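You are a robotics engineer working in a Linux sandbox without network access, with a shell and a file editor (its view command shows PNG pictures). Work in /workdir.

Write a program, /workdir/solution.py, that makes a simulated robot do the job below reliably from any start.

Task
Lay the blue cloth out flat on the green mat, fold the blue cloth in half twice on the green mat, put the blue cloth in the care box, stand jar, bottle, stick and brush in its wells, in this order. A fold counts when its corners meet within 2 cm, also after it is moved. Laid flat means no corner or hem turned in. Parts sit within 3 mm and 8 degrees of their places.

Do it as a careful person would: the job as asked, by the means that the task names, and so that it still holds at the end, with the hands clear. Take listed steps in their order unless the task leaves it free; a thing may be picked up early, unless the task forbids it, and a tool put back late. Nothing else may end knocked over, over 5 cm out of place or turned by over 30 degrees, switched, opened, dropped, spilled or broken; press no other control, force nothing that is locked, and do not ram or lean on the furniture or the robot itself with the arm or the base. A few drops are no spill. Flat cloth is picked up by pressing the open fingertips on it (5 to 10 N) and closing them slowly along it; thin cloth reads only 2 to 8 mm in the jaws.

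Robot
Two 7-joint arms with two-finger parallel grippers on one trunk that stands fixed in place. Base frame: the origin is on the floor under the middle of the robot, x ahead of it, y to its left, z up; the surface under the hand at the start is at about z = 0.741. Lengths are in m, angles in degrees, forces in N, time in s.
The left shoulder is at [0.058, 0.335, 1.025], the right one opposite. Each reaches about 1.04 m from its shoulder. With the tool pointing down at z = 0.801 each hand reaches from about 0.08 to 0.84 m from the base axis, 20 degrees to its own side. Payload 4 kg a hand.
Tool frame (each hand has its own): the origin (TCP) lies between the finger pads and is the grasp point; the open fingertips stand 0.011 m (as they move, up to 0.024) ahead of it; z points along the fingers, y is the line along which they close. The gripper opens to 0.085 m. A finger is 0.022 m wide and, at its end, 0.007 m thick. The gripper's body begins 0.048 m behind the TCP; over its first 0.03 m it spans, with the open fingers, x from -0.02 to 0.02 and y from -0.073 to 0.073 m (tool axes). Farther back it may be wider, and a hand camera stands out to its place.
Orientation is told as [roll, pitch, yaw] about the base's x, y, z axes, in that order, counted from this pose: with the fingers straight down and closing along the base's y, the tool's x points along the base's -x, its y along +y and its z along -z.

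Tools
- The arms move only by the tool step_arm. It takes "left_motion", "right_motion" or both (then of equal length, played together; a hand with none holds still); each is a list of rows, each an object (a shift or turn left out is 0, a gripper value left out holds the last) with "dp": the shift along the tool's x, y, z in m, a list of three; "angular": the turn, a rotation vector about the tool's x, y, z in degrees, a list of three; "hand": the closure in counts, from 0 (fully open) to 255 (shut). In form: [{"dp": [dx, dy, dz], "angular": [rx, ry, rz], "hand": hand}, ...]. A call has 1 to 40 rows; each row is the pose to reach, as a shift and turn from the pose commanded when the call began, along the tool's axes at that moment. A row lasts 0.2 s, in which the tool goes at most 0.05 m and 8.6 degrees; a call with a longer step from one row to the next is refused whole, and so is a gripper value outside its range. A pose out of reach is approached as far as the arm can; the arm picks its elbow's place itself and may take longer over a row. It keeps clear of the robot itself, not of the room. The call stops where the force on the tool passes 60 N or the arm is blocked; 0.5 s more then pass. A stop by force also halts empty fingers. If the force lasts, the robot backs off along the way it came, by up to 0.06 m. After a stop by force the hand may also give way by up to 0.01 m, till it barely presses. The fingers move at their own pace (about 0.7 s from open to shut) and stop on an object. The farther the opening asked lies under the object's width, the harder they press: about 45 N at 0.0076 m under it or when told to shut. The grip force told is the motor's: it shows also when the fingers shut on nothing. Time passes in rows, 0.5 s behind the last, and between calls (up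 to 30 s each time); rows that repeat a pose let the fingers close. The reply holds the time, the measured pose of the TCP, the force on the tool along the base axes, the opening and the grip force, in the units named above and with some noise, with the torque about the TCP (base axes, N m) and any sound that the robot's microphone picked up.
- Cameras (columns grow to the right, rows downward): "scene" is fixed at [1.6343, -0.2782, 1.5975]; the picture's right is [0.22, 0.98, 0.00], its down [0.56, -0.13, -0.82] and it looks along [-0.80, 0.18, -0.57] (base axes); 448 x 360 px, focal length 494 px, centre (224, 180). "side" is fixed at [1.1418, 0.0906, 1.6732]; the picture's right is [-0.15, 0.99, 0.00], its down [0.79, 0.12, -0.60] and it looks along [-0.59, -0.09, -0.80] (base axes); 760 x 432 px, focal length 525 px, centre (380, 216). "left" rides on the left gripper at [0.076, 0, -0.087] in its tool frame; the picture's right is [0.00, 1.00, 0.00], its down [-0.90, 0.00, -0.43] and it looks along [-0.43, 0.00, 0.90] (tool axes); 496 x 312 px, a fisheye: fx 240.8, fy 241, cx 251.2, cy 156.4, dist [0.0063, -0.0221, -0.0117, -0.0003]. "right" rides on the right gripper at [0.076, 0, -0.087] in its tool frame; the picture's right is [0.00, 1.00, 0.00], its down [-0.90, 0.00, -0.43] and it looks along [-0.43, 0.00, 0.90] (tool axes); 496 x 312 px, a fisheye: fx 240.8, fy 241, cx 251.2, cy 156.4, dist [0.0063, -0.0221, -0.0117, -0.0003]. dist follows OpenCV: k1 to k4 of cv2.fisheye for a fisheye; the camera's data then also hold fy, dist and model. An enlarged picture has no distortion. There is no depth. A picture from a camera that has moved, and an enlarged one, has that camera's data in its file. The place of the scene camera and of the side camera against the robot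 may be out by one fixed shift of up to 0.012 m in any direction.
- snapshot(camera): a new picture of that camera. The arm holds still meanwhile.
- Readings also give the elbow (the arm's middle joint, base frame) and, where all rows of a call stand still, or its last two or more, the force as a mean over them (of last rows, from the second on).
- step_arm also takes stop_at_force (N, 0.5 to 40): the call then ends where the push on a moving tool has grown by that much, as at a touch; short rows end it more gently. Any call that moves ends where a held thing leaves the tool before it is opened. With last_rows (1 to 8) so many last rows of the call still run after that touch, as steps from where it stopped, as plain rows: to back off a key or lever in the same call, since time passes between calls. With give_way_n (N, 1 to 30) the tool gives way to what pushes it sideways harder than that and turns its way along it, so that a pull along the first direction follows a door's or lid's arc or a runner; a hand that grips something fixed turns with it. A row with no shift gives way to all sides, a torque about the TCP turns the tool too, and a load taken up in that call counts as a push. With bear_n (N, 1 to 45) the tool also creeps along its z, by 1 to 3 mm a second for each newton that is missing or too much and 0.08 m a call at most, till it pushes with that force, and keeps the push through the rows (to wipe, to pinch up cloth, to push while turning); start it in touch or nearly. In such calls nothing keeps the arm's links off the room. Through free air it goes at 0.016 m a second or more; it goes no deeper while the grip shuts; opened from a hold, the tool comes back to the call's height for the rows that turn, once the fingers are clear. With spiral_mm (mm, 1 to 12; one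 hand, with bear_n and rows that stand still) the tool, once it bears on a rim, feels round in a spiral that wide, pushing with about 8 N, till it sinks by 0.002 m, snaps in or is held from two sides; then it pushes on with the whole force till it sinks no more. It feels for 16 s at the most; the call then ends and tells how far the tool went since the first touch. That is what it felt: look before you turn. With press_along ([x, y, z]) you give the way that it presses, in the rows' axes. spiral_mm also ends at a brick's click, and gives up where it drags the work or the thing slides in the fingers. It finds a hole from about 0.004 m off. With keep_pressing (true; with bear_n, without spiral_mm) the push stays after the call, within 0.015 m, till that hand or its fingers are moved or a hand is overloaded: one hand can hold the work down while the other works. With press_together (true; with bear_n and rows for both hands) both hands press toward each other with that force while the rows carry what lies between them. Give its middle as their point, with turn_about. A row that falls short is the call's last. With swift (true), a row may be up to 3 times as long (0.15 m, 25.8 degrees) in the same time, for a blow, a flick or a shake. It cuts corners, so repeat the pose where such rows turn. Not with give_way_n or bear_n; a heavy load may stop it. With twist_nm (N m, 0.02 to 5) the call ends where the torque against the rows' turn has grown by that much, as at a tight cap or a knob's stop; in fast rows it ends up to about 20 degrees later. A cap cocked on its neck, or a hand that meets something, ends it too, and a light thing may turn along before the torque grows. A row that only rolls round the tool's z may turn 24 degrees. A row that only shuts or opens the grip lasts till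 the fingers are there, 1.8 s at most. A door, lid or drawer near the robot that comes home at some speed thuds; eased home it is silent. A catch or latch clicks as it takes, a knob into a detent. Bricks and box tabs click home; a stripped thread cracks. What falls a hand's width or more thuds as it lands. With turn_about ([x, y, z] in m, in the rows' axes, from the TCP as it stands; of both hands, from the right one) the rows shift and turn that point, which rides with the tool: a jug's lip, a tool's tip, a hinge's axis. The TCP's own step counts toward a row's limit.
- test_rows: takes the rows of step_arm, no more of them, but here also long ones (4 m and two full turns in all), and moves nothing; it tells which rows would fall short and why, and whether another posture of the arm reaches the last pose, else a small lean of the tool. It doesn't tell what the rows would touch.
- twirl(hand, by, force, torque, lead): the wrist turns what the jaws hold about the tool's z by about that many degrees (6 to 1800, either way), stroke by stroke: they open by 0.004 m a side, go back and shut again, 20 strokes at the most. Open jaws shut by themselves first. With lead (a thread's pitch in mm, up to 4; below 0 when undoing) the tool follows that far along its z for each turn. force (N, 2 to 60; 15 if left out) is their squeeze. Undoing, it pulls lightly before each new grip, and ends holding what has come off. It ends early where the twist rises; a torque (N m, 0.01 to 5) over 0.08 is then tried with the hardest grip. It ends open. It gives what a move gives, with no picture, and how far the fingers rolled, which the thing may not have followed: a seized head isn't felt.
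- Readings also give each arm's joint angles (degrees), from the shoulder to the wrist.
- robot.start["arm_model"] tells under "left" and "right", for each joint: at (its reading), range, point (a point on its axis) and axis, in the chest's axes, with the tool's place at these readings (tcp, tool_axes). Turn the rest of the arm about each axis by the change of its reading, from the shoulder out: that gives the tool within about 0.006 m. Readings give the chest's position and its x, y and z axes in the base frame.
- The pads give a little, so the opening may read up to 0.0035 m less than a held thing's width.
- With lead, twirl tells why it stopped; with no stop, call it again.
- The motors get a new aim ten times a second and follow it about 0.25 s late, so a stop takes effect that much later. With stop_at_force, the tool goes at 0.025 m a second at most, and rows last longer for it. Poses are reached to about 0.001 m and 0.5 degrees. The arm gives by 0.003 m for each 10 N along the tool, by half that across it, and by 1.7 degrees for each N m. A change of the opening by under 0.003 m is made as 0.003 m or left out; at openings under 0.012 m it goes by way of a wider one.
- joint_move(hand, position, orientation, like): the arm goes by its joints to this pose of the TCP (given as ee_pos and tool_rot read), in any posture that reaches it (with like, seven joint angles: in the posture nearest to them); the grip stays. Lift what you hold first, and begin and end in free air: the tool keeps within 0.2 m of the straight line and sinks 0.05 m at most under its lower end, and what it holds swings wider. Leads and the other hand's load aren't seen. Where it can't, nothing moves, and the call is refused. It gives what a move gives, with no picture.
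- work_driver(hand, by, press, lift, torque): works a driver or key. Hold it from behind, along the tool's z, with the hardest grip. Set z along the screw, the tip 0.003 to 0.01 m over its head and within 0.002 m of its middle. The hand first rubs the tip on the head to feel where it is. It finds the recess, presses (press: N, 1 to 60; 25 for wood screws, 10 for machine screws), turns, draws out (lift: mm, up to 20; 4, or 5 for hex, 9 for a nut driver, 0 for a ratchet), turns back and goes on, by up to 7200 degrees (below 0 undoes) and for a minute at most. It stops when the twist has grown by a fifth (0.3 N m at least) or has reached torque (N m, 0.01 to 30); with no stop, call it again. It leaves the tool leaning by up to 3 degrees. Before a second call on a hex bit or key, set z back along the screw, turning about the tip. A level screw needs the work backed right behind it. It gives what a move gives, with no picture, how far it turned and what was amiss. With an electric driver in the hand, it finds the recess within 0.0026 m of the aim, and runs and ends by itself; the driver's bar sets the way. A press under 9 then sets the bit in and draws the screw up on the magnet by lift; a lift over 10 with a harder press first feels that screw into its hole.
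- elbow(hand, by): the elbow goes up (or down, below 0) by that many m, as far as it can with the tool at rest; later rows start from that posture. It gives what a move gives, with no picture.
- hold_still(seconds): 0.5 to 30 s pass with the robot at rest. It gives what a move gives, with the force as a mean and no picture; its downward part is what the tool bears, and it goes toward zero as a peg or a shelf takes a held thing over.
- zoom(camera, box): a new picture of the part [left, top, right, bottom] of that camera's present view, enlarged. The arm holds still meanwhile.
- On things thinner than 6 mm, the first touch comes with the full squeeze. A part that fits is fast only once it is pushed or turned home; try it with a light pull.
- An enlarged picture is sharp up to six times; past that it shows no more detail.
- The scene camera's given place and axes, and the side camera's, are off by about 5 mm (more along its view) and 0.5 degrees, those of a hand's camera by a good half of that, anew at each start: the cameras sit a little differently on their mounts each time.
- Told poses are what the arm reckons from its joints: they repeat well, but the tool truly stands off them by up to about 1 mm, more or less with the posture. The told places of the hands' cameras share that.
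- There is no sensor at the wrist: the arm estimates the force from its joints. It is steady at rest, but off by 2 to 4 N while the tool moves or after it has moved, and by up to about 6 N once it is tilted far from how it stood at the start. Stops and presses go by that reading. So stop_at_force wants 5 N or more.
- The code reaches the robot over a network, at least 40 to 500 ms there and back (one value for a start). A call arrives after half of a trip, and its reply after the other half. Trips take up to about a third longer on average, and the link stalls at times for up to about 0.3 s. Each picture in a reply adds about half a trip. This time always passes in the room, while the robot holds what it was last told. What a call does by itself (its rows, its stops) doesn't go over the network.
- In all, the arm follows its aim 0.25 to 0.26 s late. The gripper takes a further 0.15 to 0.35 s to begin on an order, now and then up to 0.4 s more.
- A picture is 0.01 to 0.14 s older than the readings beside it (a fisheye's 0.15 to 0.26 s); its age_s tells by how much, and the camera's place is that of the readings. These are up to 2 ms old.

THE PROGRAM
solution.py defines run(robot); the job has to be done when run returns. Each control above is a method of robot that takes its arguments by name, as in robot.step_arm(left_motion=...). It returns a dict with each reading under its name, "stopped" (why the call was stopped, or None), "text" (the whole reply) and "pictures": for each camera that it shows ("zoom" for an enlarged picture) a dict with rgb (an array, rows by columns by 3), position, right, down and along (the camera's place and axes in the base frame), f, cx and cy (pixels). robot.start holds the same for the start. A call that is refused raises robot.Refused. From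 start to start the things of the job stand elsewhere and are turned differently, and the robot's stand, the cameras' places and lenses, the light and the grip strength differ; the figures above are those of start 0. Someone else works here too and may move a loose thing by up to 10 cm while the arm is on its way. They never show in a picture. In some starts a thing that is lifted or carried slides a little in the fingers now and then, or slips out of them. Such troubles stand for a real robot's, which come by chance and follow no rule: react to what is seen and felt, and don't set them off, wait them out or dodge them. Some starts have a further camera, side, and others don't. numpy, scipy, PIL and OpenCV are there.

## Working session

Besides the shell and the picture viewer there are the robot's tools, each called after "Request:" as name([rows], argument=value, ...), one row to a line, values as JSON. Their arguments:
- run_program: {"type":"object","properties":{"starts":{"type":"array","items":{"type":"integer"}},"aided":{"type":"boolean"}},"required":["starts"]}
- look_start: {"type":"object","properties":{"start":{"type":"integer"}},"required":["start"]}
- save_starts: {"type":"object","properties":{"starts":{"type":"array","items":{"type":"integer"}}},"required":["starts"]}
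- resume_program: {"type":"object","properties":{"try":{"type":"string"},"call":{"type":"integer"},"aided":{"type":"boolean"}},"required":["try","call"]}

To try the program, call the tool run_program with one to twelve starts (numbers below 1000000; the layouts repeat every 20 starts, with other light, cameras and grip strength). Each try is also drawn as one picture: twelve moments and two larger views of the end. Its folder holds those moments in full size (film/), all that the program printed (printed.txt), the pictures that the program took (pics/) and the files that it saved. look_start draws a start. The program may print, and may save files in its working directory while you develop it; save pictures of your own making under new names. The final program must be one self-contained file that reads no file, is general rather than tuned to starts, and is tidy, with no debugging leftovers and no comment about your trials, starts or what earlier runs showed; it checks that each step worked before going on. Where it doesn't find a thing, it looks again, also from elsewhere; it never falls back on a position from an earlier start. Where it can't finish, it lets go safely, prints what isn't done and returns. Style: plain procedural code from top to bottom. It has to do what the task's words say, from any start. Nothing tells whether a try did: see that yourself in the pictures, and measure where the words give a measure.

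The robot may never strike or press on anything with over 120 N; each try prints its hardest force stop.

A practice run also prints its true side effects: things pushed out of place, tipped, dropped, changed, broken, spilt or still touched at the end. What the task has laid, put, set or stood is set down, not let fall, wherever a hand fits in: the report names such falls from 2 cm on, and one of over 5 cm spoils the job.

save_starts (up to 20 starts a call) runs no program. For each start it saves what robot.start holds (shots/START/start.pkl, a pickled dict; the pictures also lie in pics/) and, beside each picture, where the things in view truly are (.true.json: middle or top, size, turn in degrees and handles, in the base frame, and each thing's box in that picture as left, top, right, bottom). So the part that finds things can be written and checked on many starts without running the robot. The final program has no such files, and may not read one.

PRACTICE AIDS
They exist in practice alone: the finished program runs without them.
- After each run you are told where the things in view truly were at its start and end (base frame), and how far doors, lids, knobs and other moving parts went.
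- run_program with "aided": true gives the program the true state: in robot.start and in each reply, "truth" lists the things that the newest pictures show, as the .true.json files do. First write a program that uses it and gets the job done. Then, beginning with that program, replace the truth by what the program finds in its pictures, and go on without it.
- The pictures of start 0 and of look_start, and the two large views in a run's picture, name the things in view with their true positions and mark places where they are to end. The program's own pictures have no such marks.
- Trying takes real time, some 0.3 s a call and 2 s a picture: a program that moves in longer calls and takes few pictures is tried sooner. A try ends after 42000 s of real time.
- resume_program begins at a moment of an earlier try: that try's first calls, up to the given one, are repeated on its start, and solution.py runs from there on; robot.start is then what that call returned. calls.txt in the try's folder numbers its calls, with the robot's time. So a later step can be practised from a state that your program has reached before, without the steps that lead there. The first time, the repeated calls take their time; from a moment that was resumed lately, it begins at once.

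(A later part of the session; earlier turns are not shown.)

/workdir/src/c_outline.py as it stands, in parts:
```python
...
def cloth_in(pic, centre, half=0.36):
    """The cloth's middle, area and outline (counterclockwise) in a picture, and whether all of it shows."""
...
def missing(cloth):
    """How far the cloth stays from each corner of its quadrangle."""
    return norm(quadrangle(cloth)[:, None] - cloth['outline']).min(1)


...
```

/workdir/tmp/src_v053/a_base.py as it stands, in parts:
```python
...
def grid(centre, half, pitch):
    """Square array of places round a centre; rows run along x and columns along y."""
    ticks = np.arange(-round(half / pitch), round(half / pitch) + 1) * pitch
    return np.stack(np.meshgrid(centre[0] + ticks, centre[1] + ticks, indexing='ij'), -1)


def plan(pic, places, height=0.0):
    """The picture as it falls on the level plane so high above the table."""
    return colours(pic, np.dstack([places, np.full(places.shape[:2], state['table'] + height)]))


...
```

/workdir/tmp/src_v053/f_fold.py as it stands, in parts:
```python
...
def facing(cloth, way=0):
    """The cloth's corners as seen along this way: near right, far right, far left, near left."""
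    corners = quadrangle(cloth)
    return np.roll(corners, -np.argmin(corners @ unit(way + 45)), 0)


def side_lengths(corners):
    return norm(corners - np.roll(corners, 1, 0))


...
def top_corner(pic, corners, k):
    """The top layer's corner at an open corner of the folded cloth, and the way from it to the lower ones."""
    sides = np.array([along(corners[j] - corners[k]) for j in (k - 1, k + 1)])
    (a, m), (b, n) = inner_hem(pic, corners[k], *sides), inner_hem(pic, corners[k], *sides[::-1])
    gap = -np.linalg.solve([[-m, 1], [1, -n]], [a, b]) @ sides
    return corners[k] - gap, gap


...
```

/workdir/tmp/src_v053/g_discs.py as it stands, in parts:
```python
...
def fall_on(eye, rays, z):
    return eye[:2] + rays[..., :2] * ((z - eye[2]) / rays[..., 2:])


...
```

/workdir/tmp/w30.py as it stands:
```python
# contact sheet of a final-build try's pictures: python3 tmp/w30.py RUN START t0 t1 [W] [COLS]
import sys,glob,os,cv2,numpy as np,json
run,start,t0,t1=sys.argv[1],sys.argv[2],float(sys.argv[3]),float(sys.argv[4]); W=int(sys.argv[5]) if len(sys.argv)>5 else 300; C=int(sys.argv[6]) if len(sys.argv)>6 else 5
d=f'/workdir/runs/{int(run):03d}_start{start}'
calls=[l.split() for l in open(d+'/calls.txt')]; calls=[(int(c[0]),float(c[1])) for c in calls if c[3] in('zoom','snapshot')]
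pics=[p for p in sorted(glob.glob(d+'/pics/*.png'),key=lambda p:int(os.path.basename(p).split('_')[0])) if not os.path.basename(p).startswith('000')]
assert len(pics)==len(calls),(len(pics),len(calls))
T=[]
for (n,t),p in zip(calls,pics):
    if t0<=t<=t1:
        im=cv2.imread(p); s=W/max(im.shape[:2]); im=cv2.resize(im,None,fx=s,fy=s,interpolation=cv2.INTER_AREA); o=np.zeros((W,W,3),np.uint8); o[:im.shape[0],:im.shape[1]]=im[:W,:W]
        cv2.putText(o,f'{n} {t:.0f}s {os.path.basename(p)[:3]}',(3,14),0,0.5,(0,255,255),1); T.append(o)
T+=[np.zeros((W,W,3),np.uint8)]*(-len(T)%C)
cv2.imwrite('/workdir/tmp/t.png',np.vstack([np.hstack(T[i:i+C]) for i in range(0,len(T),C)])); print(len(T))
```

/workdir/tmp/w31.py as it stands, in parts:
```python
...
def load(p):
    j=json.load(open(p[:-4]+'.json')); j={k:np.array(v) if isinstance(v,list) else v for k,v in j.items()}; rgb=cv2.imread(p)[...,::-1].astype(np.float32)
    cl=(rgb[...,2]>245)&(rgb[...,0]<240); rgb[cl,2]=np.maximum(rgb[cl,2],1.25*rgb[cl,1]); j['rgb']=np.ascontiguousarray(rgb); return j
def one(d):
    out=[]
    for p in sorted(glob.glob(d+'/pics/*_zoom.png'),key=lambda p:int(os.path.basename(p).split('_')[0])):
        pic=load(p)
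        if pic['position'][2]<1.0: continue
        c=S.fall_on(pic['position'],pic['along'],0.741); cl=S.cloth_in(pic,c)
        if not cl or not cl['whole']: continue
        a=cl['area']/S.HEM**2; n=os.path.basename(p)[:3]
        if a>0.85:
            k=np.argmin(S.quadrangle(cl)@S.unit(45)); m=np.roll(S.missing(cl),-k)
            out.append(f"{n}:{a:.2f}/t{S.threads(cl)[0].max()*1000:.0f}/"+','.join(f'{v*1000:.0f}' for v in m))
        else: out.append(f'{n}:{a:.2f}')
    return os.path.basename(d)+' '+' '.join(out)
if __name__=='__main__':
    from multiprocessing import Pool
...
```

Request:
run_program(starts=[224,225,226,227,228,229,230,231,232,233,234,239])

```text
start 224: the program ran to its end; ended at 498 s after 244 calls; force stops 0; side effects: none; picture: runs/054_start224/film.png
truly, at the start (base frame, m): blue cloth middle [0.75, 0.194, 0.758], its own corners [[0.631, 0.23, 0.741], [0.715, 0.162, 0.741], [0.896, 0.226, 0.741], [0.72, 0.146, 0.741]], 27% lying open; green mat top [0.61, -0.1, 0.741], turned -90.0 degrees; care box top [0.615, -0.445, 0.746], turned -90.0 degrees; polish jar middle [0.516, 0.341, 0.763], turned 37.0 degrees; dip bottle middle [0.445, 0.187, 0.777], turned -8.0 degrees; rouge stick middle [0.426, 0.27, 0.769], turned -151.0 degrees; dusting brush middle [0.559, 0.205, 0.777], turned 16.0 degrees; walnut care box middle [0.58, -0.445, 0.755], turned -90.0 degrees
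truly, at the end (base frame, m): blue cloth middle [0.615, -0.441, 0.749], its own corners [[0.693, -0.366, 0.749], [0.678, -0.367, 0.75], [0.687, -0.373, 0.747], [0.689, -0.366, 0.748]], 27% lying open; green mat top [0.61, -0.1, 0.741], turned -90.0 degrees; care box top [0.616, -0.445, 0.746], turned -90.0 degrees; polish jar middle [0.477, -0.373, 0.773], turned 38.0 degrees; dip bottle middle [0.476, -0.433, 0.787], turned -8.0 degrees; rouge stick middle [0.476, -0.483, 0.779], turned -152.0 degrees; dusting brush middle [0.476, -0.527, 0.787], turned 15.0 degrees; walnut care box middle [0.58, -0.445, 0.755], turned -90.0 degrees

start 225: the program ran to its end; ended at 440 s after 235 calls; force stops 0; side effects: none; picture: runs/054_start225/film.png
truly, at the start (base frame, m): blue cloth middle [0.675, 0.167, 0.761], its own corners [[0.562, 0.206, 0.741], [0.654, 0.179, 0.74], [0.805, 0.167, 0.741], [0.639, 0.085, 0.742]], 28% lying open; green mat top [0.51, -0.1, 0.741], turned -90.0 degrees; care box top [0.515, -0.445, 0.746], turned -90.0 degrees; polish jar middle [0.404, 0.166, 0.763], turned -88.0 degrees; dip bottle middle [0.346, 0.23, 0.777], turned 8.0 degrees; rouge stick middle [0.535, 0.307, 0.769], turned 68.0 degrees; dusting brush middle [0.335, 0.286, 0.777], turned -109.0 degrees; walnut care box middle [0.48, -0.445, 0.755], turned -90.0 degrees
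truly, at the end (base frame, m): blue cloth middle [0.516, -0.442, 0.749], its own corners [[0.597, -0.367, 0.75], [0.58, -0.369, 0.75], [0.593, -0.372, 0.747], [0.59, -0.371, 0.748]], 27% lying open; green mat top [0.51, -0.1, 0.741], turned -90.0 degrees; care box top [0.515, -0.446, 0.746], turned -90.0 degrees; polish jar middle [0.376, -0.373, 0.773], turned -91.0 degrees; dip bottle middle [0.376, -0.433, 0.787], turned 8.0 degrees; rouge stick middle [0.377, -0.483, 0.779], turned 68.0 degrees; dusting brush middle [0.376, -0.528, 0.787], turned -110.0 degrees; walnut care box middle [0.48, -0.446, 0.755], turned -90.0 degrees

start 226: the program ran to its end; ended at 635 s after 310 calls; force stops 0; side effects: none; picture: runs/054_start226/film.png
truly, at the start (base frame, m): blue cloth middle [0.674, 0.183, 0.755], its own corners [[0.549, 0.17, 0.743], [0.65, 0.178, 0.741], [0.818, 0.254, 0.741], [0.642, 0.12, 0.741]], 27% lying open; green mat top [0.56, -0.1, 0.741], turned -90.0 degrees; care box top [0.565, -0.445, 0.746], turned -90.0 degrees; polish jar middle [0.378, 0.197, 0.763], turned -167.0 degrees; dip bottle middle [0.388, 0.259, 0.777], turned -66.0 degrees; rouge stick middle [0.548, 0.151, 0.769], turned 75.0 degrees; dusting brush middle [0.593, 0.341, 0.777], turned 109.0 degrees; walnut care box middle [0.53, -0.445, 0.755], turned -90.0 degrees
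truly, at the end (base frame, m): blue cloth middle [0.565, -0.442, 0.749], its own corners [[0.644, -0.365, 0.752], [0.63, -0.368, 0.751], [0.637, -0.373, 0.747], [0.638, -0.366, 0.748]], 27% lying open; green mat top [0.56, -0.1, 0.741], turned -90.0 degrees; care box top [0.565, -0.445, 0.746], turned -90.0 degrees; polish jar middle [0.427, -0.372, 0.773], turned -157.0 degrees; dip bottle middle [0.365, 0.202, 0.755], turned -91.0 degrees; rouge stick middle [0.548, 0.151, 0.769], turned 75.0 degrees; dusting brush middle [0.593, 0.341, 0.777], turned 109.0 degrees; walnut care box middle [0.53, -0.445, 0.755], turned -90.0 degrees
Stopped: the bottle could not be stood in its well. Not in the box: bottle, stick, brush.

start 227: the program ran to its end; ended at 515 s after 246 calls; force stops 0; side effects: none; picture: runs/054_start227/film.png
truly, at the start (base frame, m): blue cloth middle [0.707, 0.236, 0.76], its own corners [[0.594, 0.257, 0.741], [0.676, 0.227, 0.74], [0.841, 0.278, 0.741], [0.679, 0.177, 0.741]], 24% lying open; green mat top [0.61, -0.05, 0.741], turned -90.0 degrees; care box top [0.615, -0.395, 0.746], turned -90.0 degrees; polish jar middle [0.455, 0.283, 0.763], turned -108.0 degrees; dip bottle middle [0.606, 0.359, 0.777], turned -47.0 degrees; rouge stick middle [0.669, 0.375, 0.769], turned -21.0 degrees; dusting brush middle [0.575, 0.298, 0.777], turned 87.0 degrees; walnut care box middle [0.58, -0.395, 0.755], turned -90.0 degrees
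truly, at the end (base frame, m): blue cloth middle [0.617, -0.39, 0.749], its own corners [[0.691, -0.311, 0.748], [0.681, -0.315, 0.749], [0.695, -0.322, 0.747], [0.694, -0.314, 0.747]], 27% lying open; green mat top [0.61, -0.05, 0.741], turned -90.0 degrees; care box top [0.615, -0.395, 0.746], turned -90.0 degrees; polish jar middle [0.476, -0.324, 0.773], turned -108.0 degrees; dip bottle middle [0.477, -0.381, 0.787], turned -46.0 degrees; rouge stick middle [0.475, -0.431, 0.779], turned -21.0 degrees; dusting brush middle [0.477, -0.478, 0.787], turned 87.0 degrees; walnut care box middle [0.58, -0.395, 0.755], turned -90.0 degrees

start 228: the program ran to its end; ended at 523 s after 269 calls; force stops 0; side effects: none; picture: runs/054_start228/film.png
truly, at the start (base frame, m): blue cloth middle [0.659, 0.123, 0.759], its own corners [[0.548, 0.148, 0.741], [0.644, 0.109, 0.741], [0.791, 0.177, 0.741], [0.623, 0.043, 0.742]], 29% lying open; green mat top [0.51, -0.15, 0.741], turned -90.0 degrees; care box top [0.515, -0.495, 0.746], turned -90.0 degrees; polish jar middle [0.332, 0.242, 0.763], turned 135.0 degrees; dip bottle middle [0.407, 0.249, 0.777], turned -65.0 degrees; rouge stick middle [0.376, 0.109, 0.769], turned 44.0 degrees; dusting brush middle [0.351, 0.154, 0.777], turned -10.0 degrees; walnut care box middle [0.48, -0.495, 0.755], turned -90.0 degrees
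truly, at the end (base frame, m): blue cloth middle [0.521, -0.493, 0.749], its own corners [[0.602, -0.42, 0.75], [0.593, -0.425, 0.754], [0.596, -0.429, 0.747], [0.595, -0.423, 0.748]], 27% lying open; green mat top [0.51, -0.15, 0.741], turned -90.0 degrees; care box top [0.515, -0.495, 0.746], turned -90.0 degrees; polish jar middle [0.375, -0.424, 0.773], turned 135.0 degrees; dip bottle middle [0.376, -0.484, 0.787], turned -63.0 degrees; rouge stick middle [0.375, -0.533, 0.779], turned -116.0 degrees; dusting brush middle [0.375, -0.578, 0.787], turned -10.0 degrees; walnut care box middle [0.48, -0.495, 0.755], turned -90.0 degrees

start 229: the program ran to its end; ended at 478 s after 226 calls; force stops 0; side effects: none; picture: runs/054_start229/film.png
truly, at the start (base frame, m): blue cloth middle [0.734, 0.141, 0.758], its own corners [[0.625, 0.186, 0.741], [0.713, 0.167, 0.74], [0.871, 0.123, 0.741], [0.707, 0.061, 0.743]], 24% lying open; green mat top [0.61, -0.15, 0.741], turned -90.0 degrees; care box top [0.615, -0.495, 0.746], turned -90.0 degrees; polish jar middle [0.52, 0.123, 0.763], turned -129.0 degrees; dip bottle middle [0.481, 0.258, 0.777], turned 50.0 degrees; rouge stick middle [0.434, 0.146, 0.769], turned 85.0 degrees; dusting brush middle [0.629, 0.244, 0.777], turned 178.0 degrees; walnut care box middle [0.58, -0.495, 0.755], turned -90.0 degrees
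truly, at the end (base frame, m): blue cloth middle [0.614, -0.492, 0.749], its own corners [[0.693, -0.416, 0.748], [0.679, -0.419, 0.752], [0.688, -0.424, 0.747], [0.688, -0.418, 0.748]], 26% lying open; green mat top [0.61, -0.15, 0.741], turned -90.0 degrees; care box top [0.615, -0.495, 0.746], turned -90.0 degrees; polish jar middle [0.477, -0.423, 0.773], turned -130.0 degrees; dip bottle middle [0.477, -0.482, 0.787], turned 50.0 degrees; rouge stick middle [0.477, -0.532, 0.779], turned 84.0 degrees; dusting brush middle [0.476, -0.578, 0.787], turned 178.0 degrees; walnut care box middle [0.58, -0.495, 0.755], turned -90.0 degrees

start 230: the program ran to its end; ended at 506 s after 270 calls; force stops 0; side effects: none; picture: runs/054_start230/film.png
truly, at the start (base frame, m): blue cloth middle [0.833, 0.165, 0.76], its own corners [[0.727, 0.224, 0.741], [0.81, 0.17, 0.741], [0.972, 0.124, 0.741], [0.776, 0.123, 0.741]], 28% lying open; green mat top [0.71, -0.1, 0.741], turned -90.0 degrees; care box top [0.715, -0.445, 0.746], turned -90.0 degrees; polish jar middle [0.667, 0.325, 0.763], turned 136.0 degrees; dip bottle middle [0.539, 0.364, 0.777], turned -157.0 degrees; rouge stick middle [0.6, 0.279, 0.769], turned -126.0 degrees; dusting brush middle [0.598, 0.155, 0.777], turned 33.0 degrees; walnut care box middle [0.68, -0.445, 0.755], turned -90.0 degrees
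truly, at the end (base frame, m): blue cloth middle [0.714, -0.441, 0.749], its own corners [[0.791, -0.365, 0.748], [0.783, -0.366, 0.749], [0.788, -0.369, 0.747], [0.787, -0.365, 0.747]], 26% lying open; green mat top [0.71, -0.1, 0.741], turned -90.0 degrees; care box top [0.715, -0.445, 0.746], turned -90.0 degrees; polish jar middle [0.577, -0.374, 0.773], turned 140.0 degrees; dip bottle middle [0.577, -0.432, 0.787], turned -156.0 degrees; rouge stick middle [0.577, -0.483, 0.779], turned -126.0 degrees; dusting brush middle [0.576, -0.528, 0.787], turned 32.0 degrees; walnut care box middle [0.68, -0.445, 0.755], turned -90.0 degrees

start 231: the program ran to its end; ended at 580 s after 306 calls; force stops 0; side effects: none; picture: runs/054_start231/film.png
truly, at the start (base frame, m): blue cloth middle [0.699, 0.183, 0.76], its own corners [[0.586, 0.22, 0.741], [0.677, 0.184, 0.741], [0.845, 0.2, 0.741], [0.656, 0.139, 0.743]], 25% lying open; green mat top [0.56, -0.05, 0.741], turned -90.0 degrees; care box top [0.565, -0.395, 0.746], turned -90.0 degrees; polish jar middle [0.408, 0.33, 0.763], turned 129.0 degrees; dip bottle middle [0.427, 0.212, 0.777], turned 164.0 degrees; rouge stick middle [0.569, 0.233, 0.769], turned -92.0 degrees; dusting brush middle [0.404, 0.267, 0.777], turned 176.0 degrees; walnut care box middle [0.53, -0.395, 0.755], turned -90.0 degrees
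truly, at the end (base frame, m): blue cloth middle [0.566, -0.39, 0.75], its own corners [[0.638, -0.311, 0.749], [0.631, -0.314, 0.75], [0.642, -0.321, 0.747], [0.643, -0.318, 0.748]], 26% lying open; green mat top [0.56, -0.05, 0.741], turned -90.0 degrees; care box top [0.566, -0.395, 0.746], turned -90.0 degrees; polish jar middle [0.427, -0.324, 0.773], turned 128.0 degrees; dip bottle middle [0.427, -0.383, 0.787], turned 165.0 degrees; rouge stick middle [0.427, -0.432, 0.779], turned -93.0 degrees; dusting brush middle [0.427, -0.477, 0.787], turned 176.0 degrees; walnut care box middle [0.53, -0.395, 0.755], turned -90.0 degrees

start 232: the program ran to its end; ended at 626 s after 292 calls; force stops 0; side effects: none; picture: runs/054_start232/film.png
truly, at the start (base frame, m): blue cloth middle [0.713, 0.323, 0.759], its own corners [[0.598, 0.373, 0.741], [0.691, 0.337, 0.74], [0.861, 0.322, 0.741], [0.672, 0.295, 0.741]], 27% lying open; green mat top [0.61, 0.0, 0.741], turned -90.0 degrees; care box top [0.615, -0.345, 0.746], turned -90.0 degrees; polish jar middle [0.488, 0.265, 0.763], turned -58.0 degrees; dip bottle middle [0.478, 0.441, 0.777], turned 162.0 degrees; rouge stick middle [0.429, 0.347, 0.769], turned -129.0 degrees; dusting brush middle [0.505, 0.332, 0.777], turned -176.0 degrees; walnut care box middle [0.58, -0.345, 0.755], turned -90.0 degrees
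truly, at the end (base frame, m): blue cloth middle [0.615, -0.34, 0.749], its own corners [[0.693, -0.263, 0.749], [0.683, -0.27, 0.759], [0.691, -0.27, 0.747], [0.69, -0.265, 0.747]], 27% lying open; green mat top [0.61, 0.0, 0.741], turned -90.0 degrees; care box top [0.615, -0.345, 0.746], turned -90.0 degrees; polish jar middle [0.476, -0.273, 0.773], turned -63.0 degrees; dip bottle middle [0.476, -0.332, 0.787], turned -177.0 degrees; rouge stick middle [0.477, -0.382, 0.779], turned -134.0 degrees; dusting brush middle [0.476, -0.428, 0.787], turned -176.0 degrees; walnut care box middle [0.58, -0.345, 0.755], turned -90.0 degrees

start 233: the program ran to its end; ended at 986 s after 512 calls; force stops 0; side effects: none; picture: runs/054_start233/film.png
truly, at the start (base frame, m): blue cloth middle [0.749, 0.252, 0.758], its own corners [[0.657, 0.335, 0.748], [0.724, 0.258, 0.74], [0.906, 0.21, 0.741], [0.673, 0.228, 0.744]], 30% lying open; green mat top [0.61, 0.0, 0.741], turned -90.0 degrees; care box top [0.615, -0.345, 0.746], turned -90.0 degrees; polish jar middle [0.689, 0.389, 0.763], turned -101.0 degrees; dip bottle middle [0.574, 0.256, 0.777], turned 81.0 degrees; rouge stick middle [0.492, 0.294, 0.769], turned -165.0 degrees; dusting brush middle [0.452, 0.439, 0.777], turned 69.0 degrees; walnut care box middle [0.58, -0.345, 0.755], turned -90.0 degrees
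truly, at the end (base frame, m): blue cloth middle [0.616, -0.342, 0.749], its own corners [[0.689, -0.264, 0.755], [0.686, -0.268, 0.754], [0.691, -0.275, 0.75], [0.69, -0.265, 0.753]], 26% lying open; green mat top [0.61, 0.0, 0.741], turned -90.0 degrees; care box top [0.616, -0.345, 0.746], turned -90.0 degrees; polish jar middle [0.477, -0.274, 0.773], turned -98.0 degrees; dip bottle middle [0.477, -0.332, 0.787], turned 81.0 degrees; rouge stick middle [0.478, -0.383, 0.779], turned -167.0 degrees; dusting brush middle [0.477, -0.426, 0.787], turned 68.0 degrees; walnut care box middle [0.58, -0.345, 0.755], turned -90.0 degrees

start 234: the program ran to its end; ended at 1529 s after 685 calls; force stops 0; side effects: none; picture: runs/054_start234/film.png
truly, at the start (base frame, m): blue cloth middle [0.784, 0.129, 0.759], its own corners [[0.684, 0.187, 0.741], [0.757, 0.134, 0.741], [0.944, 0.111, 0.741], [0.74, 0.118, 0.755]], 24% lying open; green mat top [0.66, -0.1, 0.741], turned -90.0 degrees; care box top [0.665, -0.445, 0.746], turned -90.0 degrees; polish jar middle [0.49, 0.242, 0.763], turned -56.0 degrees; dip bottle middle [0.589, 0.166, 0.777], turned 71.0 degrees; rouge stick middle [0.728, 0.282, 0.769], turned 176.0 degrees; dusting brush middle [0.498, 0.157, 0.777], turned 17.0 degrees; walnut care box middle [0.63, -0.445, 0.755], turned -90.0 degrees
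truly, at the end (base frame, m): blue cloth middle [0.664, -0.439, 0.749], its own corners [[0.743, -0.364, 0.751], [0.712, -0.379, 0.75], [0.738, -0.37, 0.747], [0.74, -0.365, 0.747]], 25% lying open; green mat top [0.66, -0.1, 0.741], turned -90.0 degrees; care box top [0.663, -0.443, 0.746], turned -90.0 degrees; polish jar middle [0.524, -0.37, 0.773], turned -27.0 degrees; dip bottle middle [0.524, -0.429, 0.787], turned 137.0 degrees; rouge stick middle [0.525, -0.48, 0.779], turned 172.0 degrees; dusting brush middle [0.524, -0.525, 0.787], turned 16.0 degrees; walnut care box middle [0.627, -0.443, 0.755], turned -90.0 degrees

start 239: the program ran to its end; ended at 652 s after 297 calls; force stops 0; side effects: none; picture: runs/054_start239/film.png
truly, at the start (base frame, m): blue cloth middle [0.799, 0.238, 0.756], its own corners [[0.698, 0.295, 0.741], [0.78, 0.246, 0.741], [0.955, 0.207, 0.741], [0.766, 0.155, 0.743]], 25% lying open; green mat top [0.66, 0.0, 0.741], turned -90.0 degrees; care box top [0.665, -0.345, 0.746], turned -90.0 degrees; polish jar middle [0.554, 0.431, 0.763], turned -158.0 degrees; dip bottle middle [0.68, 0.41, 0.777], turned 107.0 degrees; rouge stick middle [0.649, 0.263, 0.769], turned 64.0 degrees; dusting brush middle [0.485, 0.46, 0.777], turned -1.0 degrees; walnut care box middle [0.63, -0.345, 0.755], turned -90.0 degrees
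truly, at the end (base frame, m): blue cloth middle [0.666, -0.339, 0.749], its own corners [[0.745, -0.265, 0.754], [0.734, -0.268, 0.752], [0.741, -0.272, 0.748], [0.741, -0.268, 0.749]], 27% lying open; green mat top [0.66, 0.0, 0.741], turned -90.0 degrees; care box top [0.667, -0.345, 0.746], turned -90.0 degrees; polish jar middle [0.529, -0.274, 0.773], turned -159.0 degrees; dip bottle middle [0.529, -0.332, 0.787], turned 106.0 degrees; rouge stick middle [0.529, -0.382, 0.779], turned 64.0 degrees; dusting brush middle [0.527, -0.427, 0.787], turned 7.0 degrees; walnut care box middle [0.632, -0.345, 0.755], turned -90.0 degrees
```

```bash
cd /workdir; python3 tmp/w31.py 54 | grep "226\|233\|234"; python3 tmp/w30.py 54 226 330 640 260 6; cp tmp/t.png tmp/t1.png
```

```text
054_start226 033:0.29 046:0.79 065:0.75 074:0.83 083:0.93/t37/3,8,11,3 091:1.00/t14/3,7,6,2 106:0.52 135:0.27 149:0.27 151:0.27 189:0.27 191:0.27 233:0.27 235:0.27
054_start233 032:0.31 045:0.65 055:0.70 077:0.77 086:0.85 095:0.97/t22/3,2,4,2 103:1.02/t7/3,3,7,0 119:0.53 144:0.51 147:0.51 149:0.51 166:0.79 174:0.87/t63/2,12,16,3 182:0.98/t28/3,13,15,3 191:1.03/t10/2,2,4,4 204:0.53 231:0.29 245:0.22 259:0.19 270:0.26 283:0.23 294:0.23 304:0.36 322:0.79 338:0.75 345:0.82 354:0.91/t53/6,3,4,7 362:1.00/t24/5,4,4,6 372:1.02/t8/2,4,5,3 385:0.52 410:0.27 423:0.27 425:0.27 442:0.27
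054_start234 031:0.25 045:0.64 056:0.71 076:0.76 085:0.92/t41/6,8,7,2 093:0.98/t20/6,4,6,1 111:0.75 119:0.84 129:0.96/t26/7,5,7,3 137:1.00/t17/4,7,8,2 152:0.51 154:0.51 170:0.75 178:0.83 186:0.92/t44/7,9,8,4 194:0.99/t21/9,5,12,5 201:0.99/t16/8,4,13,4 218:0.74 226:0.81 235:0.89/t62/14,5,8,6 243:1.00/t17/8,5,8,3 252:1.01/t9/3,5,8,3 265:0.52 267:0.52 283:0.76 291:0.86/t83/16,10,2,6 298:0.96/t43/17,8,14,4 306:1.00/t25/17,4,14,4 314:1.01/t23/17,5,13,4 326:0.92/t46/19,3,14,5 341:0.73 348:0.85/t86/8,17,9,5 356:0.93/t47/11,7,3,5 363:0.90/t51/10,11,2,5 380:0.72 388:0.80 396:0.88/t60/14,6,15,5 405:0.98/t26/11,6,15,3 413:0.98/t25/9,7,16,3 429:0.73 436:0.86/t69/5,6,8,3 443:0.93/t58/7,7,1,4 452:0.92/t46/7,7,5,4 460:0.90/t48/8,10,6,5 475:0.71 482:0.79 489:0.90/t43/9,5,13,2 496:0.99/t17/8,6,12,3 510:0.51 535:0.27 547:0.27 550:0.26 697:0.26 699:0.26
36
```

View /workdir/tmp/t1.png

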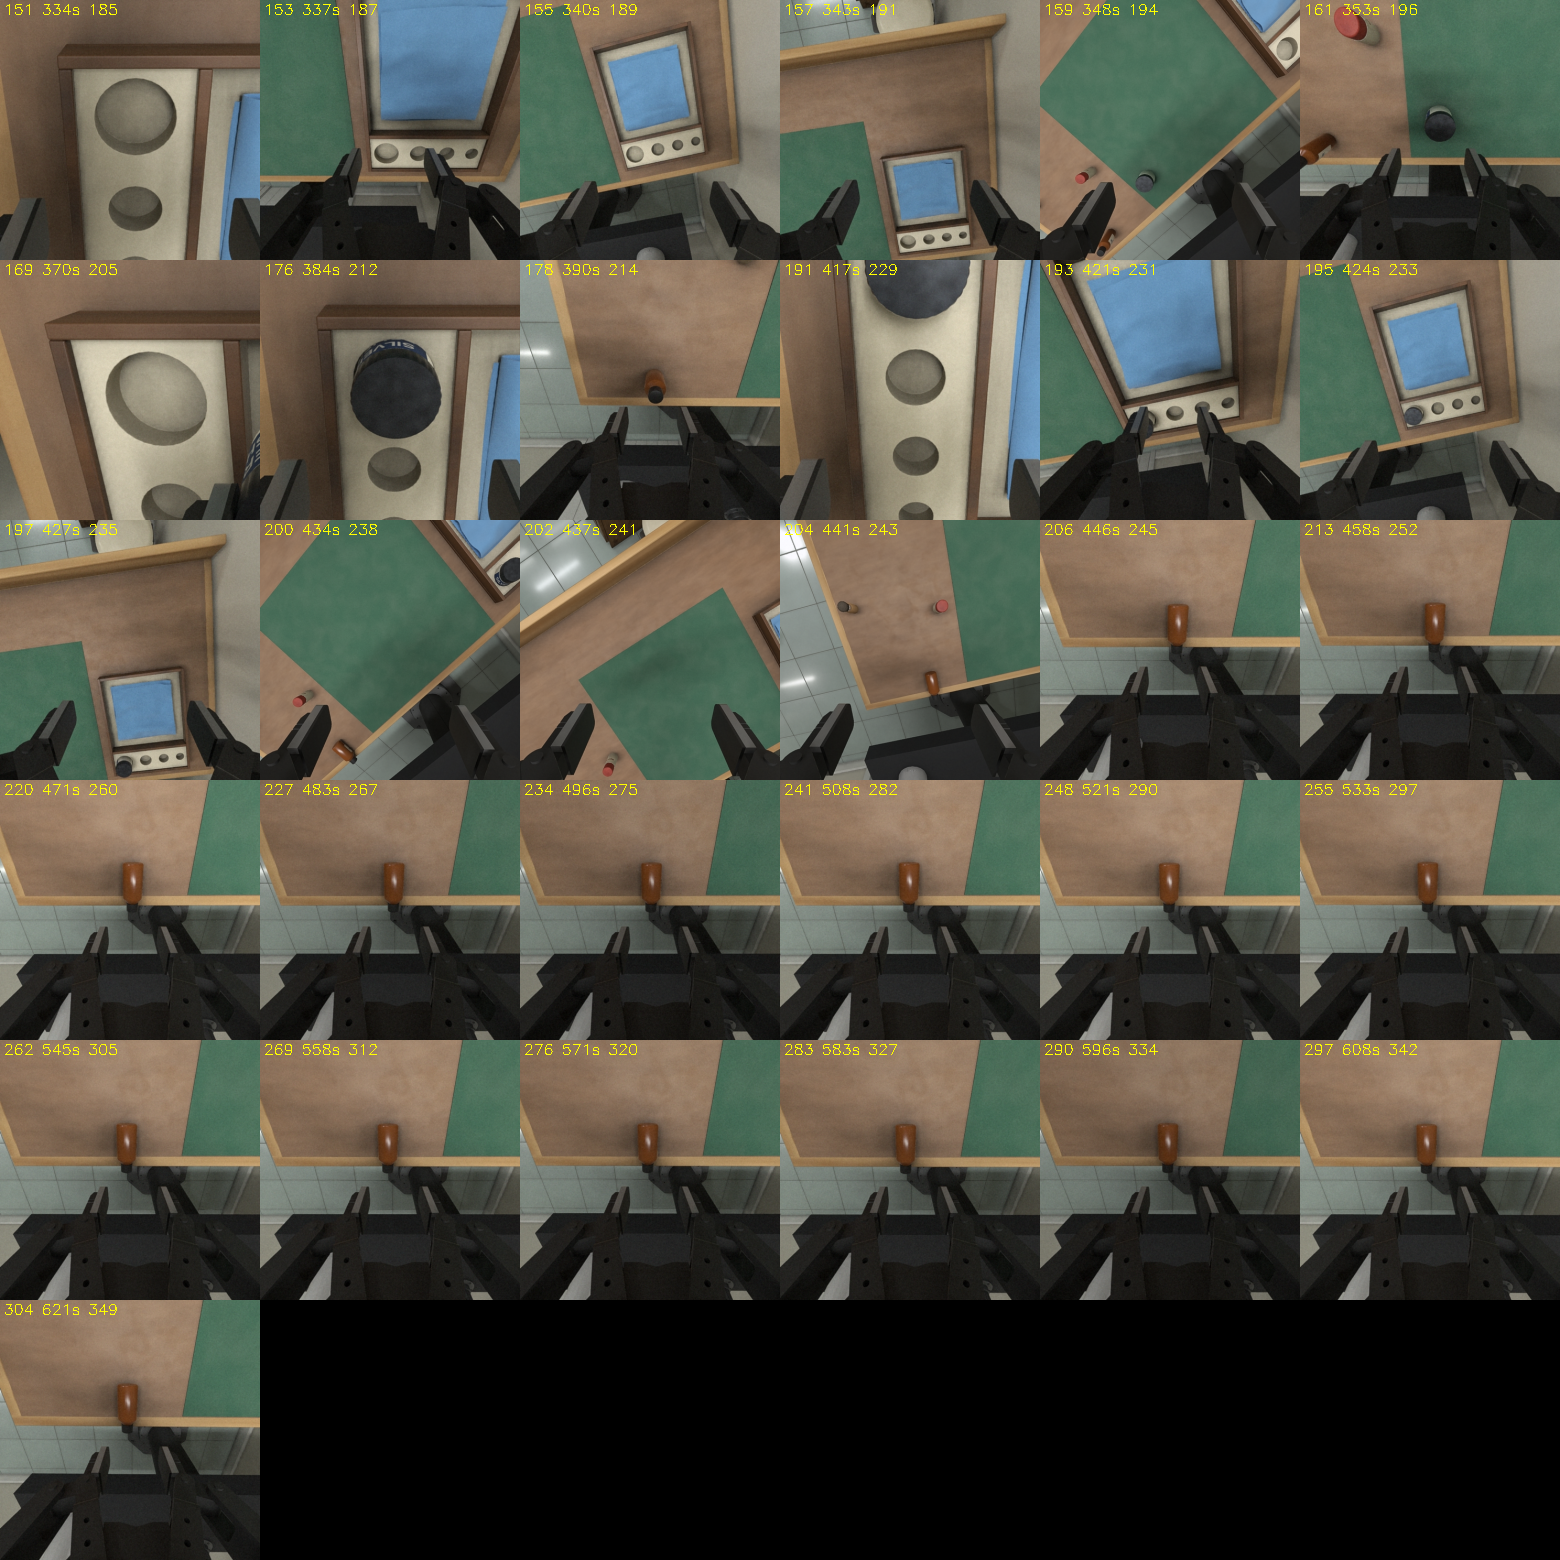

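```bash
cd /workdir; python3 - <<'E'
import cv2,numpy as np
ims=[]
for n in (137,152,201,252,265,314,413,496,510,535,547,699):
    im=cv2.resize(cv2.imread(f'runs/054_start234/pics/{n}_zoom.png'),(400,400),interpolation=cv2.INTER_AREA); cv2.putText(im,str(n),(3,14),0,0.5,(0,255,255),1); ims.append(im)
cv2.imwrite('tmp/t.png',np.vstack([np.hstack(ims[i:i+4]) for i in (0,4,8)]))
E
python3 - <<'E'
import subprocess
subprocess.run('cd /workdir; cp tmp/t.png tmp/t2.png; python3 tmp/w30.py 54 234 1130 1530 220 8',shell=True)
E
```

```text
40
```

View /workdir/tmp/t2.png

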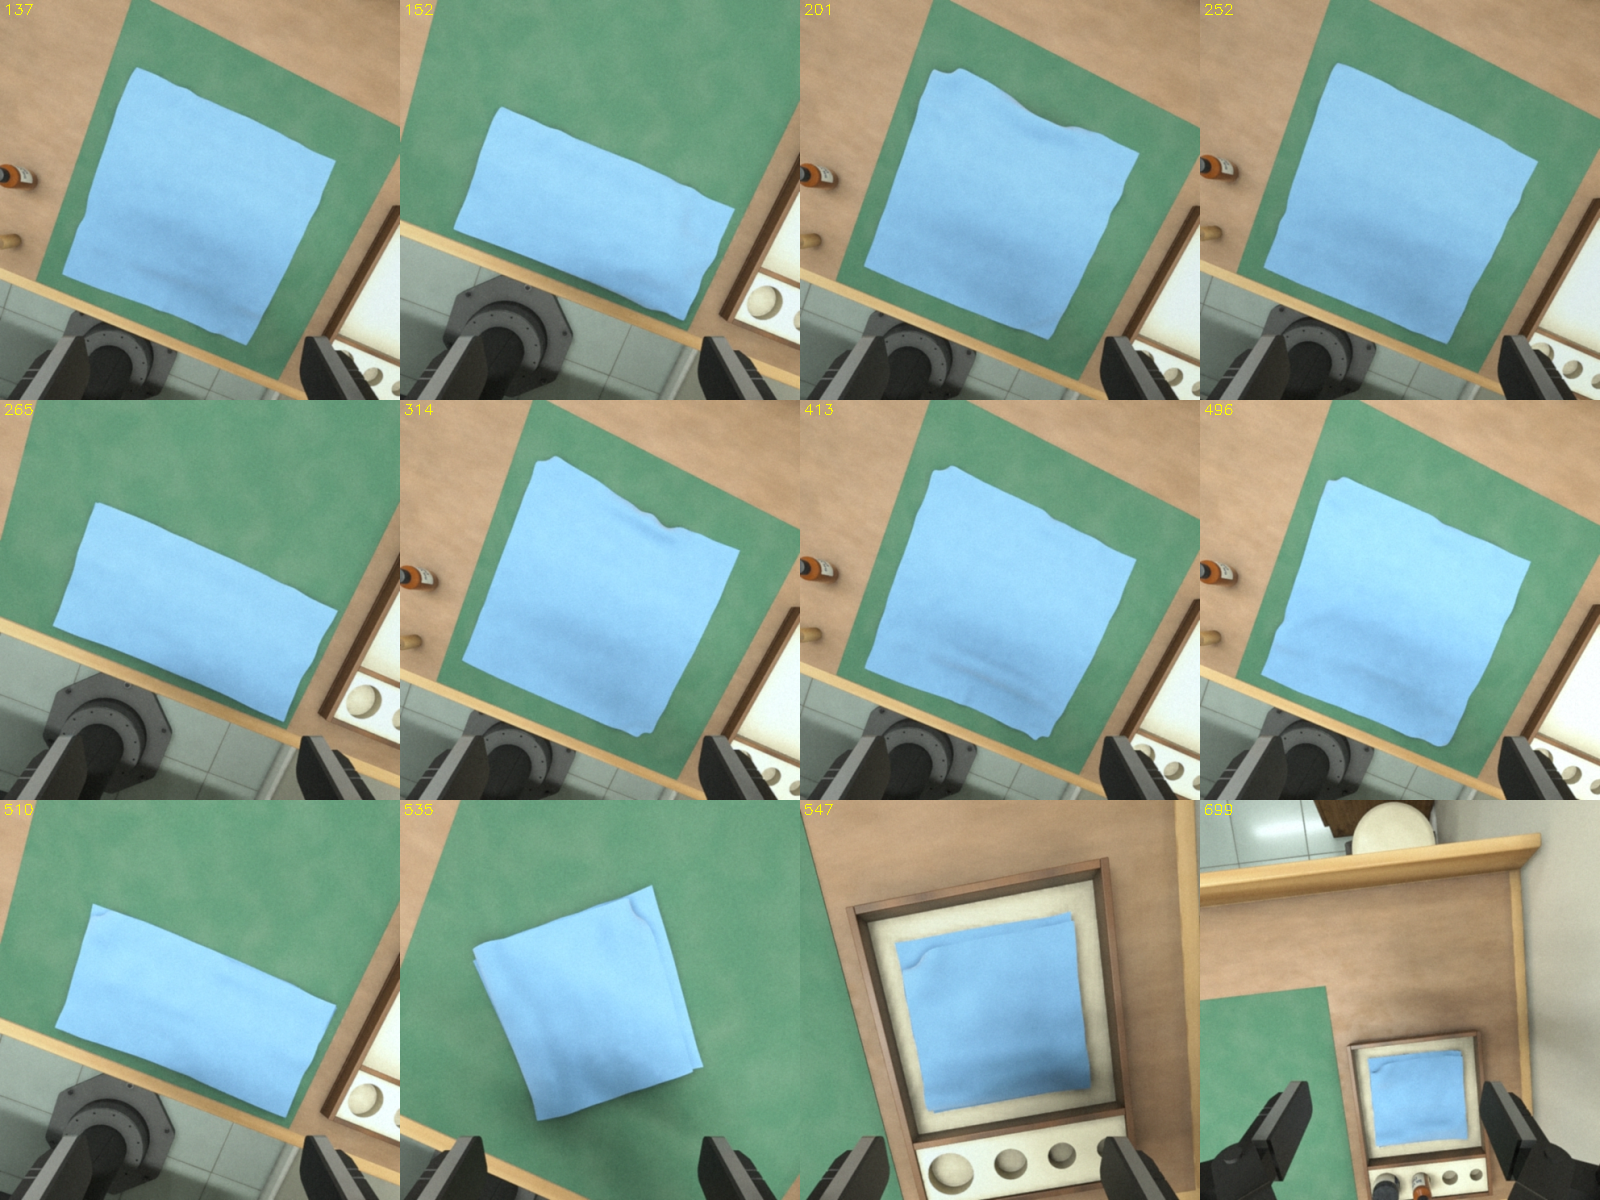

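View /workdir/tmp/t.png

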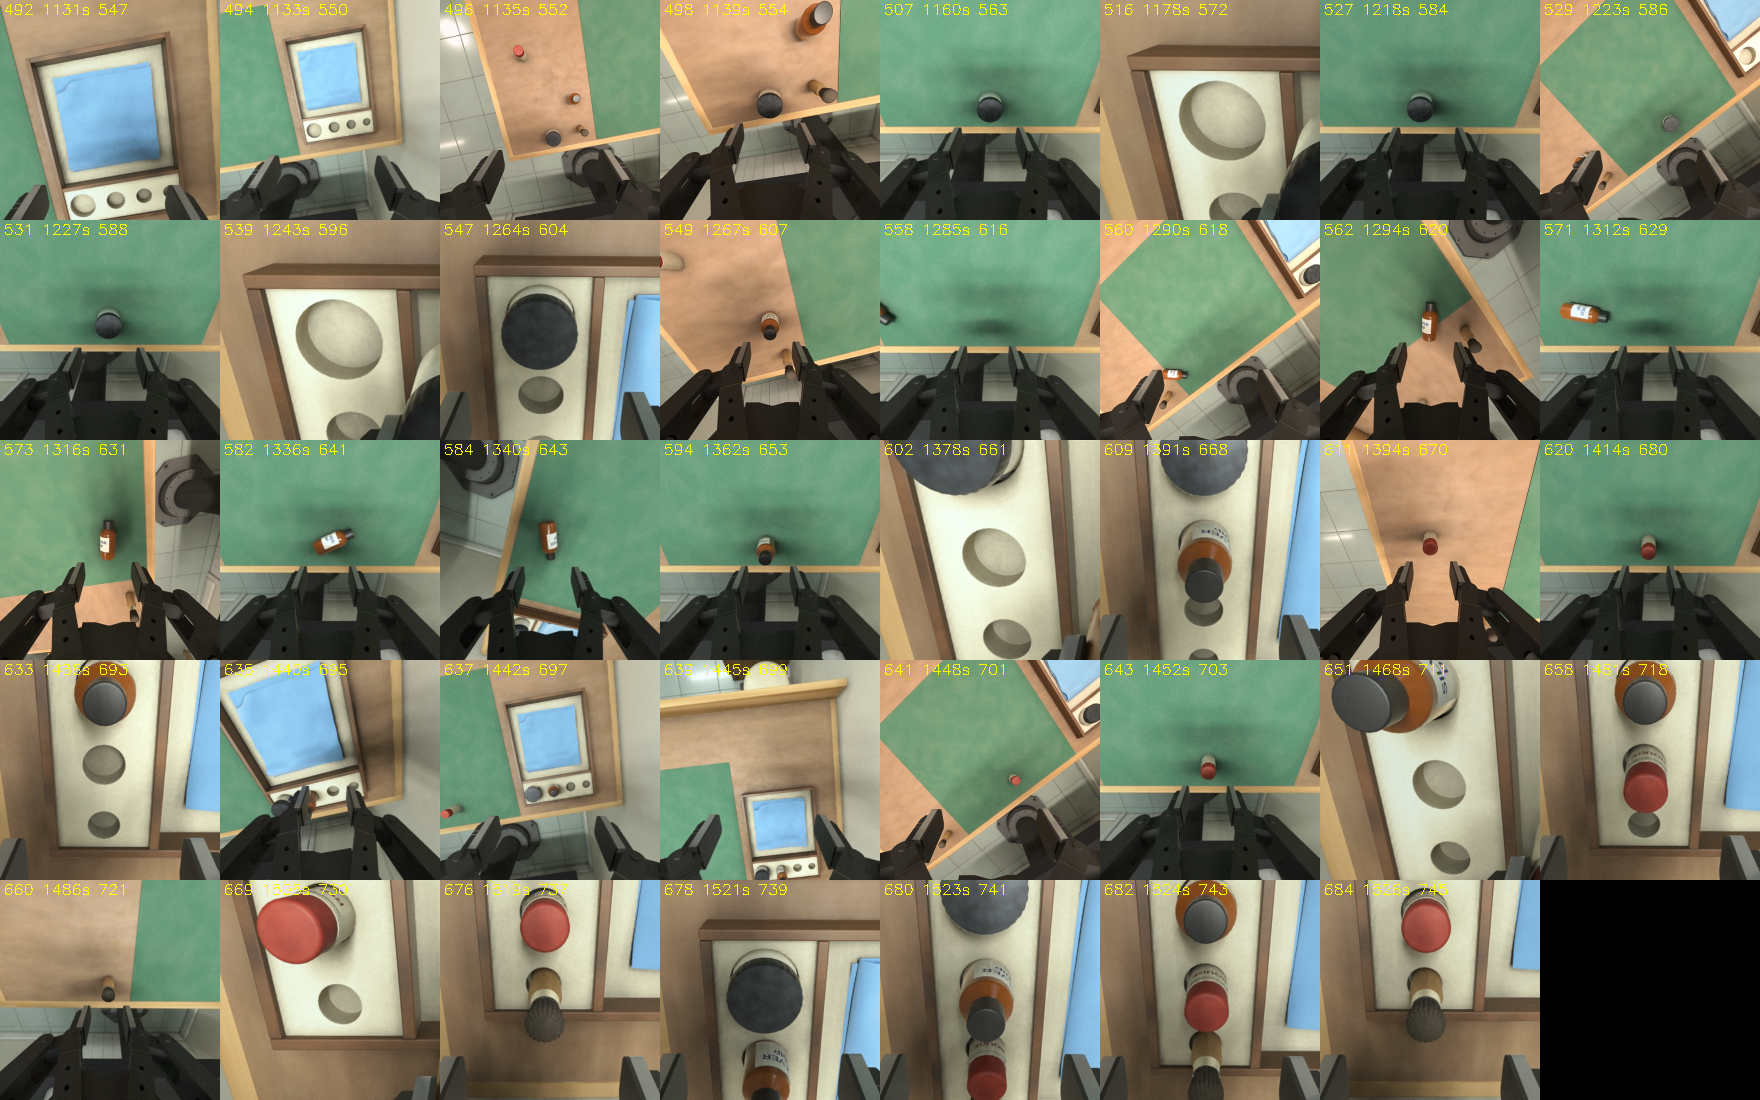

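```bash
cd /workdir; cat > tmp/w32.py <<'E'
import sys; sys.path.insert(0,'/workdir/tmp')
from w31 import *
def cl(run,s,n):
    pic=load(f'/workdir/runs/{run:03d}_start{s}/pics/{n:03d}_zoom.png'); return S.cloth_in(pic,S.fall_on(pic['position'],pic['along'],0.741))
if __name__=='__main__':
  for run,s,n in((54,234,152),(54,234,265),(53,222,107),(54,234,510),(53,219,337)):
    c=cl(run,s,n); F=S.facing(c)
    print(s,n,'sides',np.round(1000*(S.side_lengths(F)-S.HEM/2*np.array([2,1,2,1]))),'missing',np.round(1000*S.missing(c)),'top',[np.round(1000*S.top_corner(c['pic'],F,k)[1]) for k in(1,2)])
  rows=[]
  for run,s,ns in((53,216,(73,83,92,101)),(54,234,(170,178,186,194,201)),(53,219,(71,80,90,98,108)),(53,219,(291,299,308,317,324)),(54,233,(166,174,182,191)),(53,212,(156,165,174,182)),(54,234,(475,482,489,496))):
    ims=[]
    for n in ns:
        c=cl(run,s,n); k=S.facing(c)[2]; im=S.plan(c['pic'],S.grid(k-[0.03,0.03],0.055,0.0005))[::-1,::-1]; g=im.mean(-1); im=np.clip((im-im.reshape(-1,3).mean(0))*1.8+128,0,255).astype(np.uint8)[...,::-1].copy(); cv2.putText(im,f'{s} {n}',(3,14),0,0.5,(0,255,255),1); ims.append(im)
    rows.append(np.hstack(ims+[0*ims[0]]*(5-len(ims))))
  cv2.imwrite('/workdir/tmp/t.png',np.vstack(rows))
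E
python3 tmp/w32.py
```

```text
234 152 sides [ 6.  0. -3. -1.] missing [5. 2. 3. 5.] top [array([ -0., -13.]), array([14., -1.])]
234 265 sides [ 7. -0.  3.  1.] missing [6. 2. 2. 4.] top [array([ 26., -20.]), array([0., 0.])]
222 107 sides [ 4. -2. 12.  0.] missing [ 4. 11.  8. 14.] top [array([0., 0.]), array([ 0., 12.])]
234 510 sides [ 2.  1.  2. -2.] missing [6. 3. 2. 4.] top [array([0., 0.]), array([0., 0.])]
219 337 sides [9. 4. 8. 2.] missing [8. 1. 3. 6.] top [array([0., 0.]), array([0., 0.])]
```

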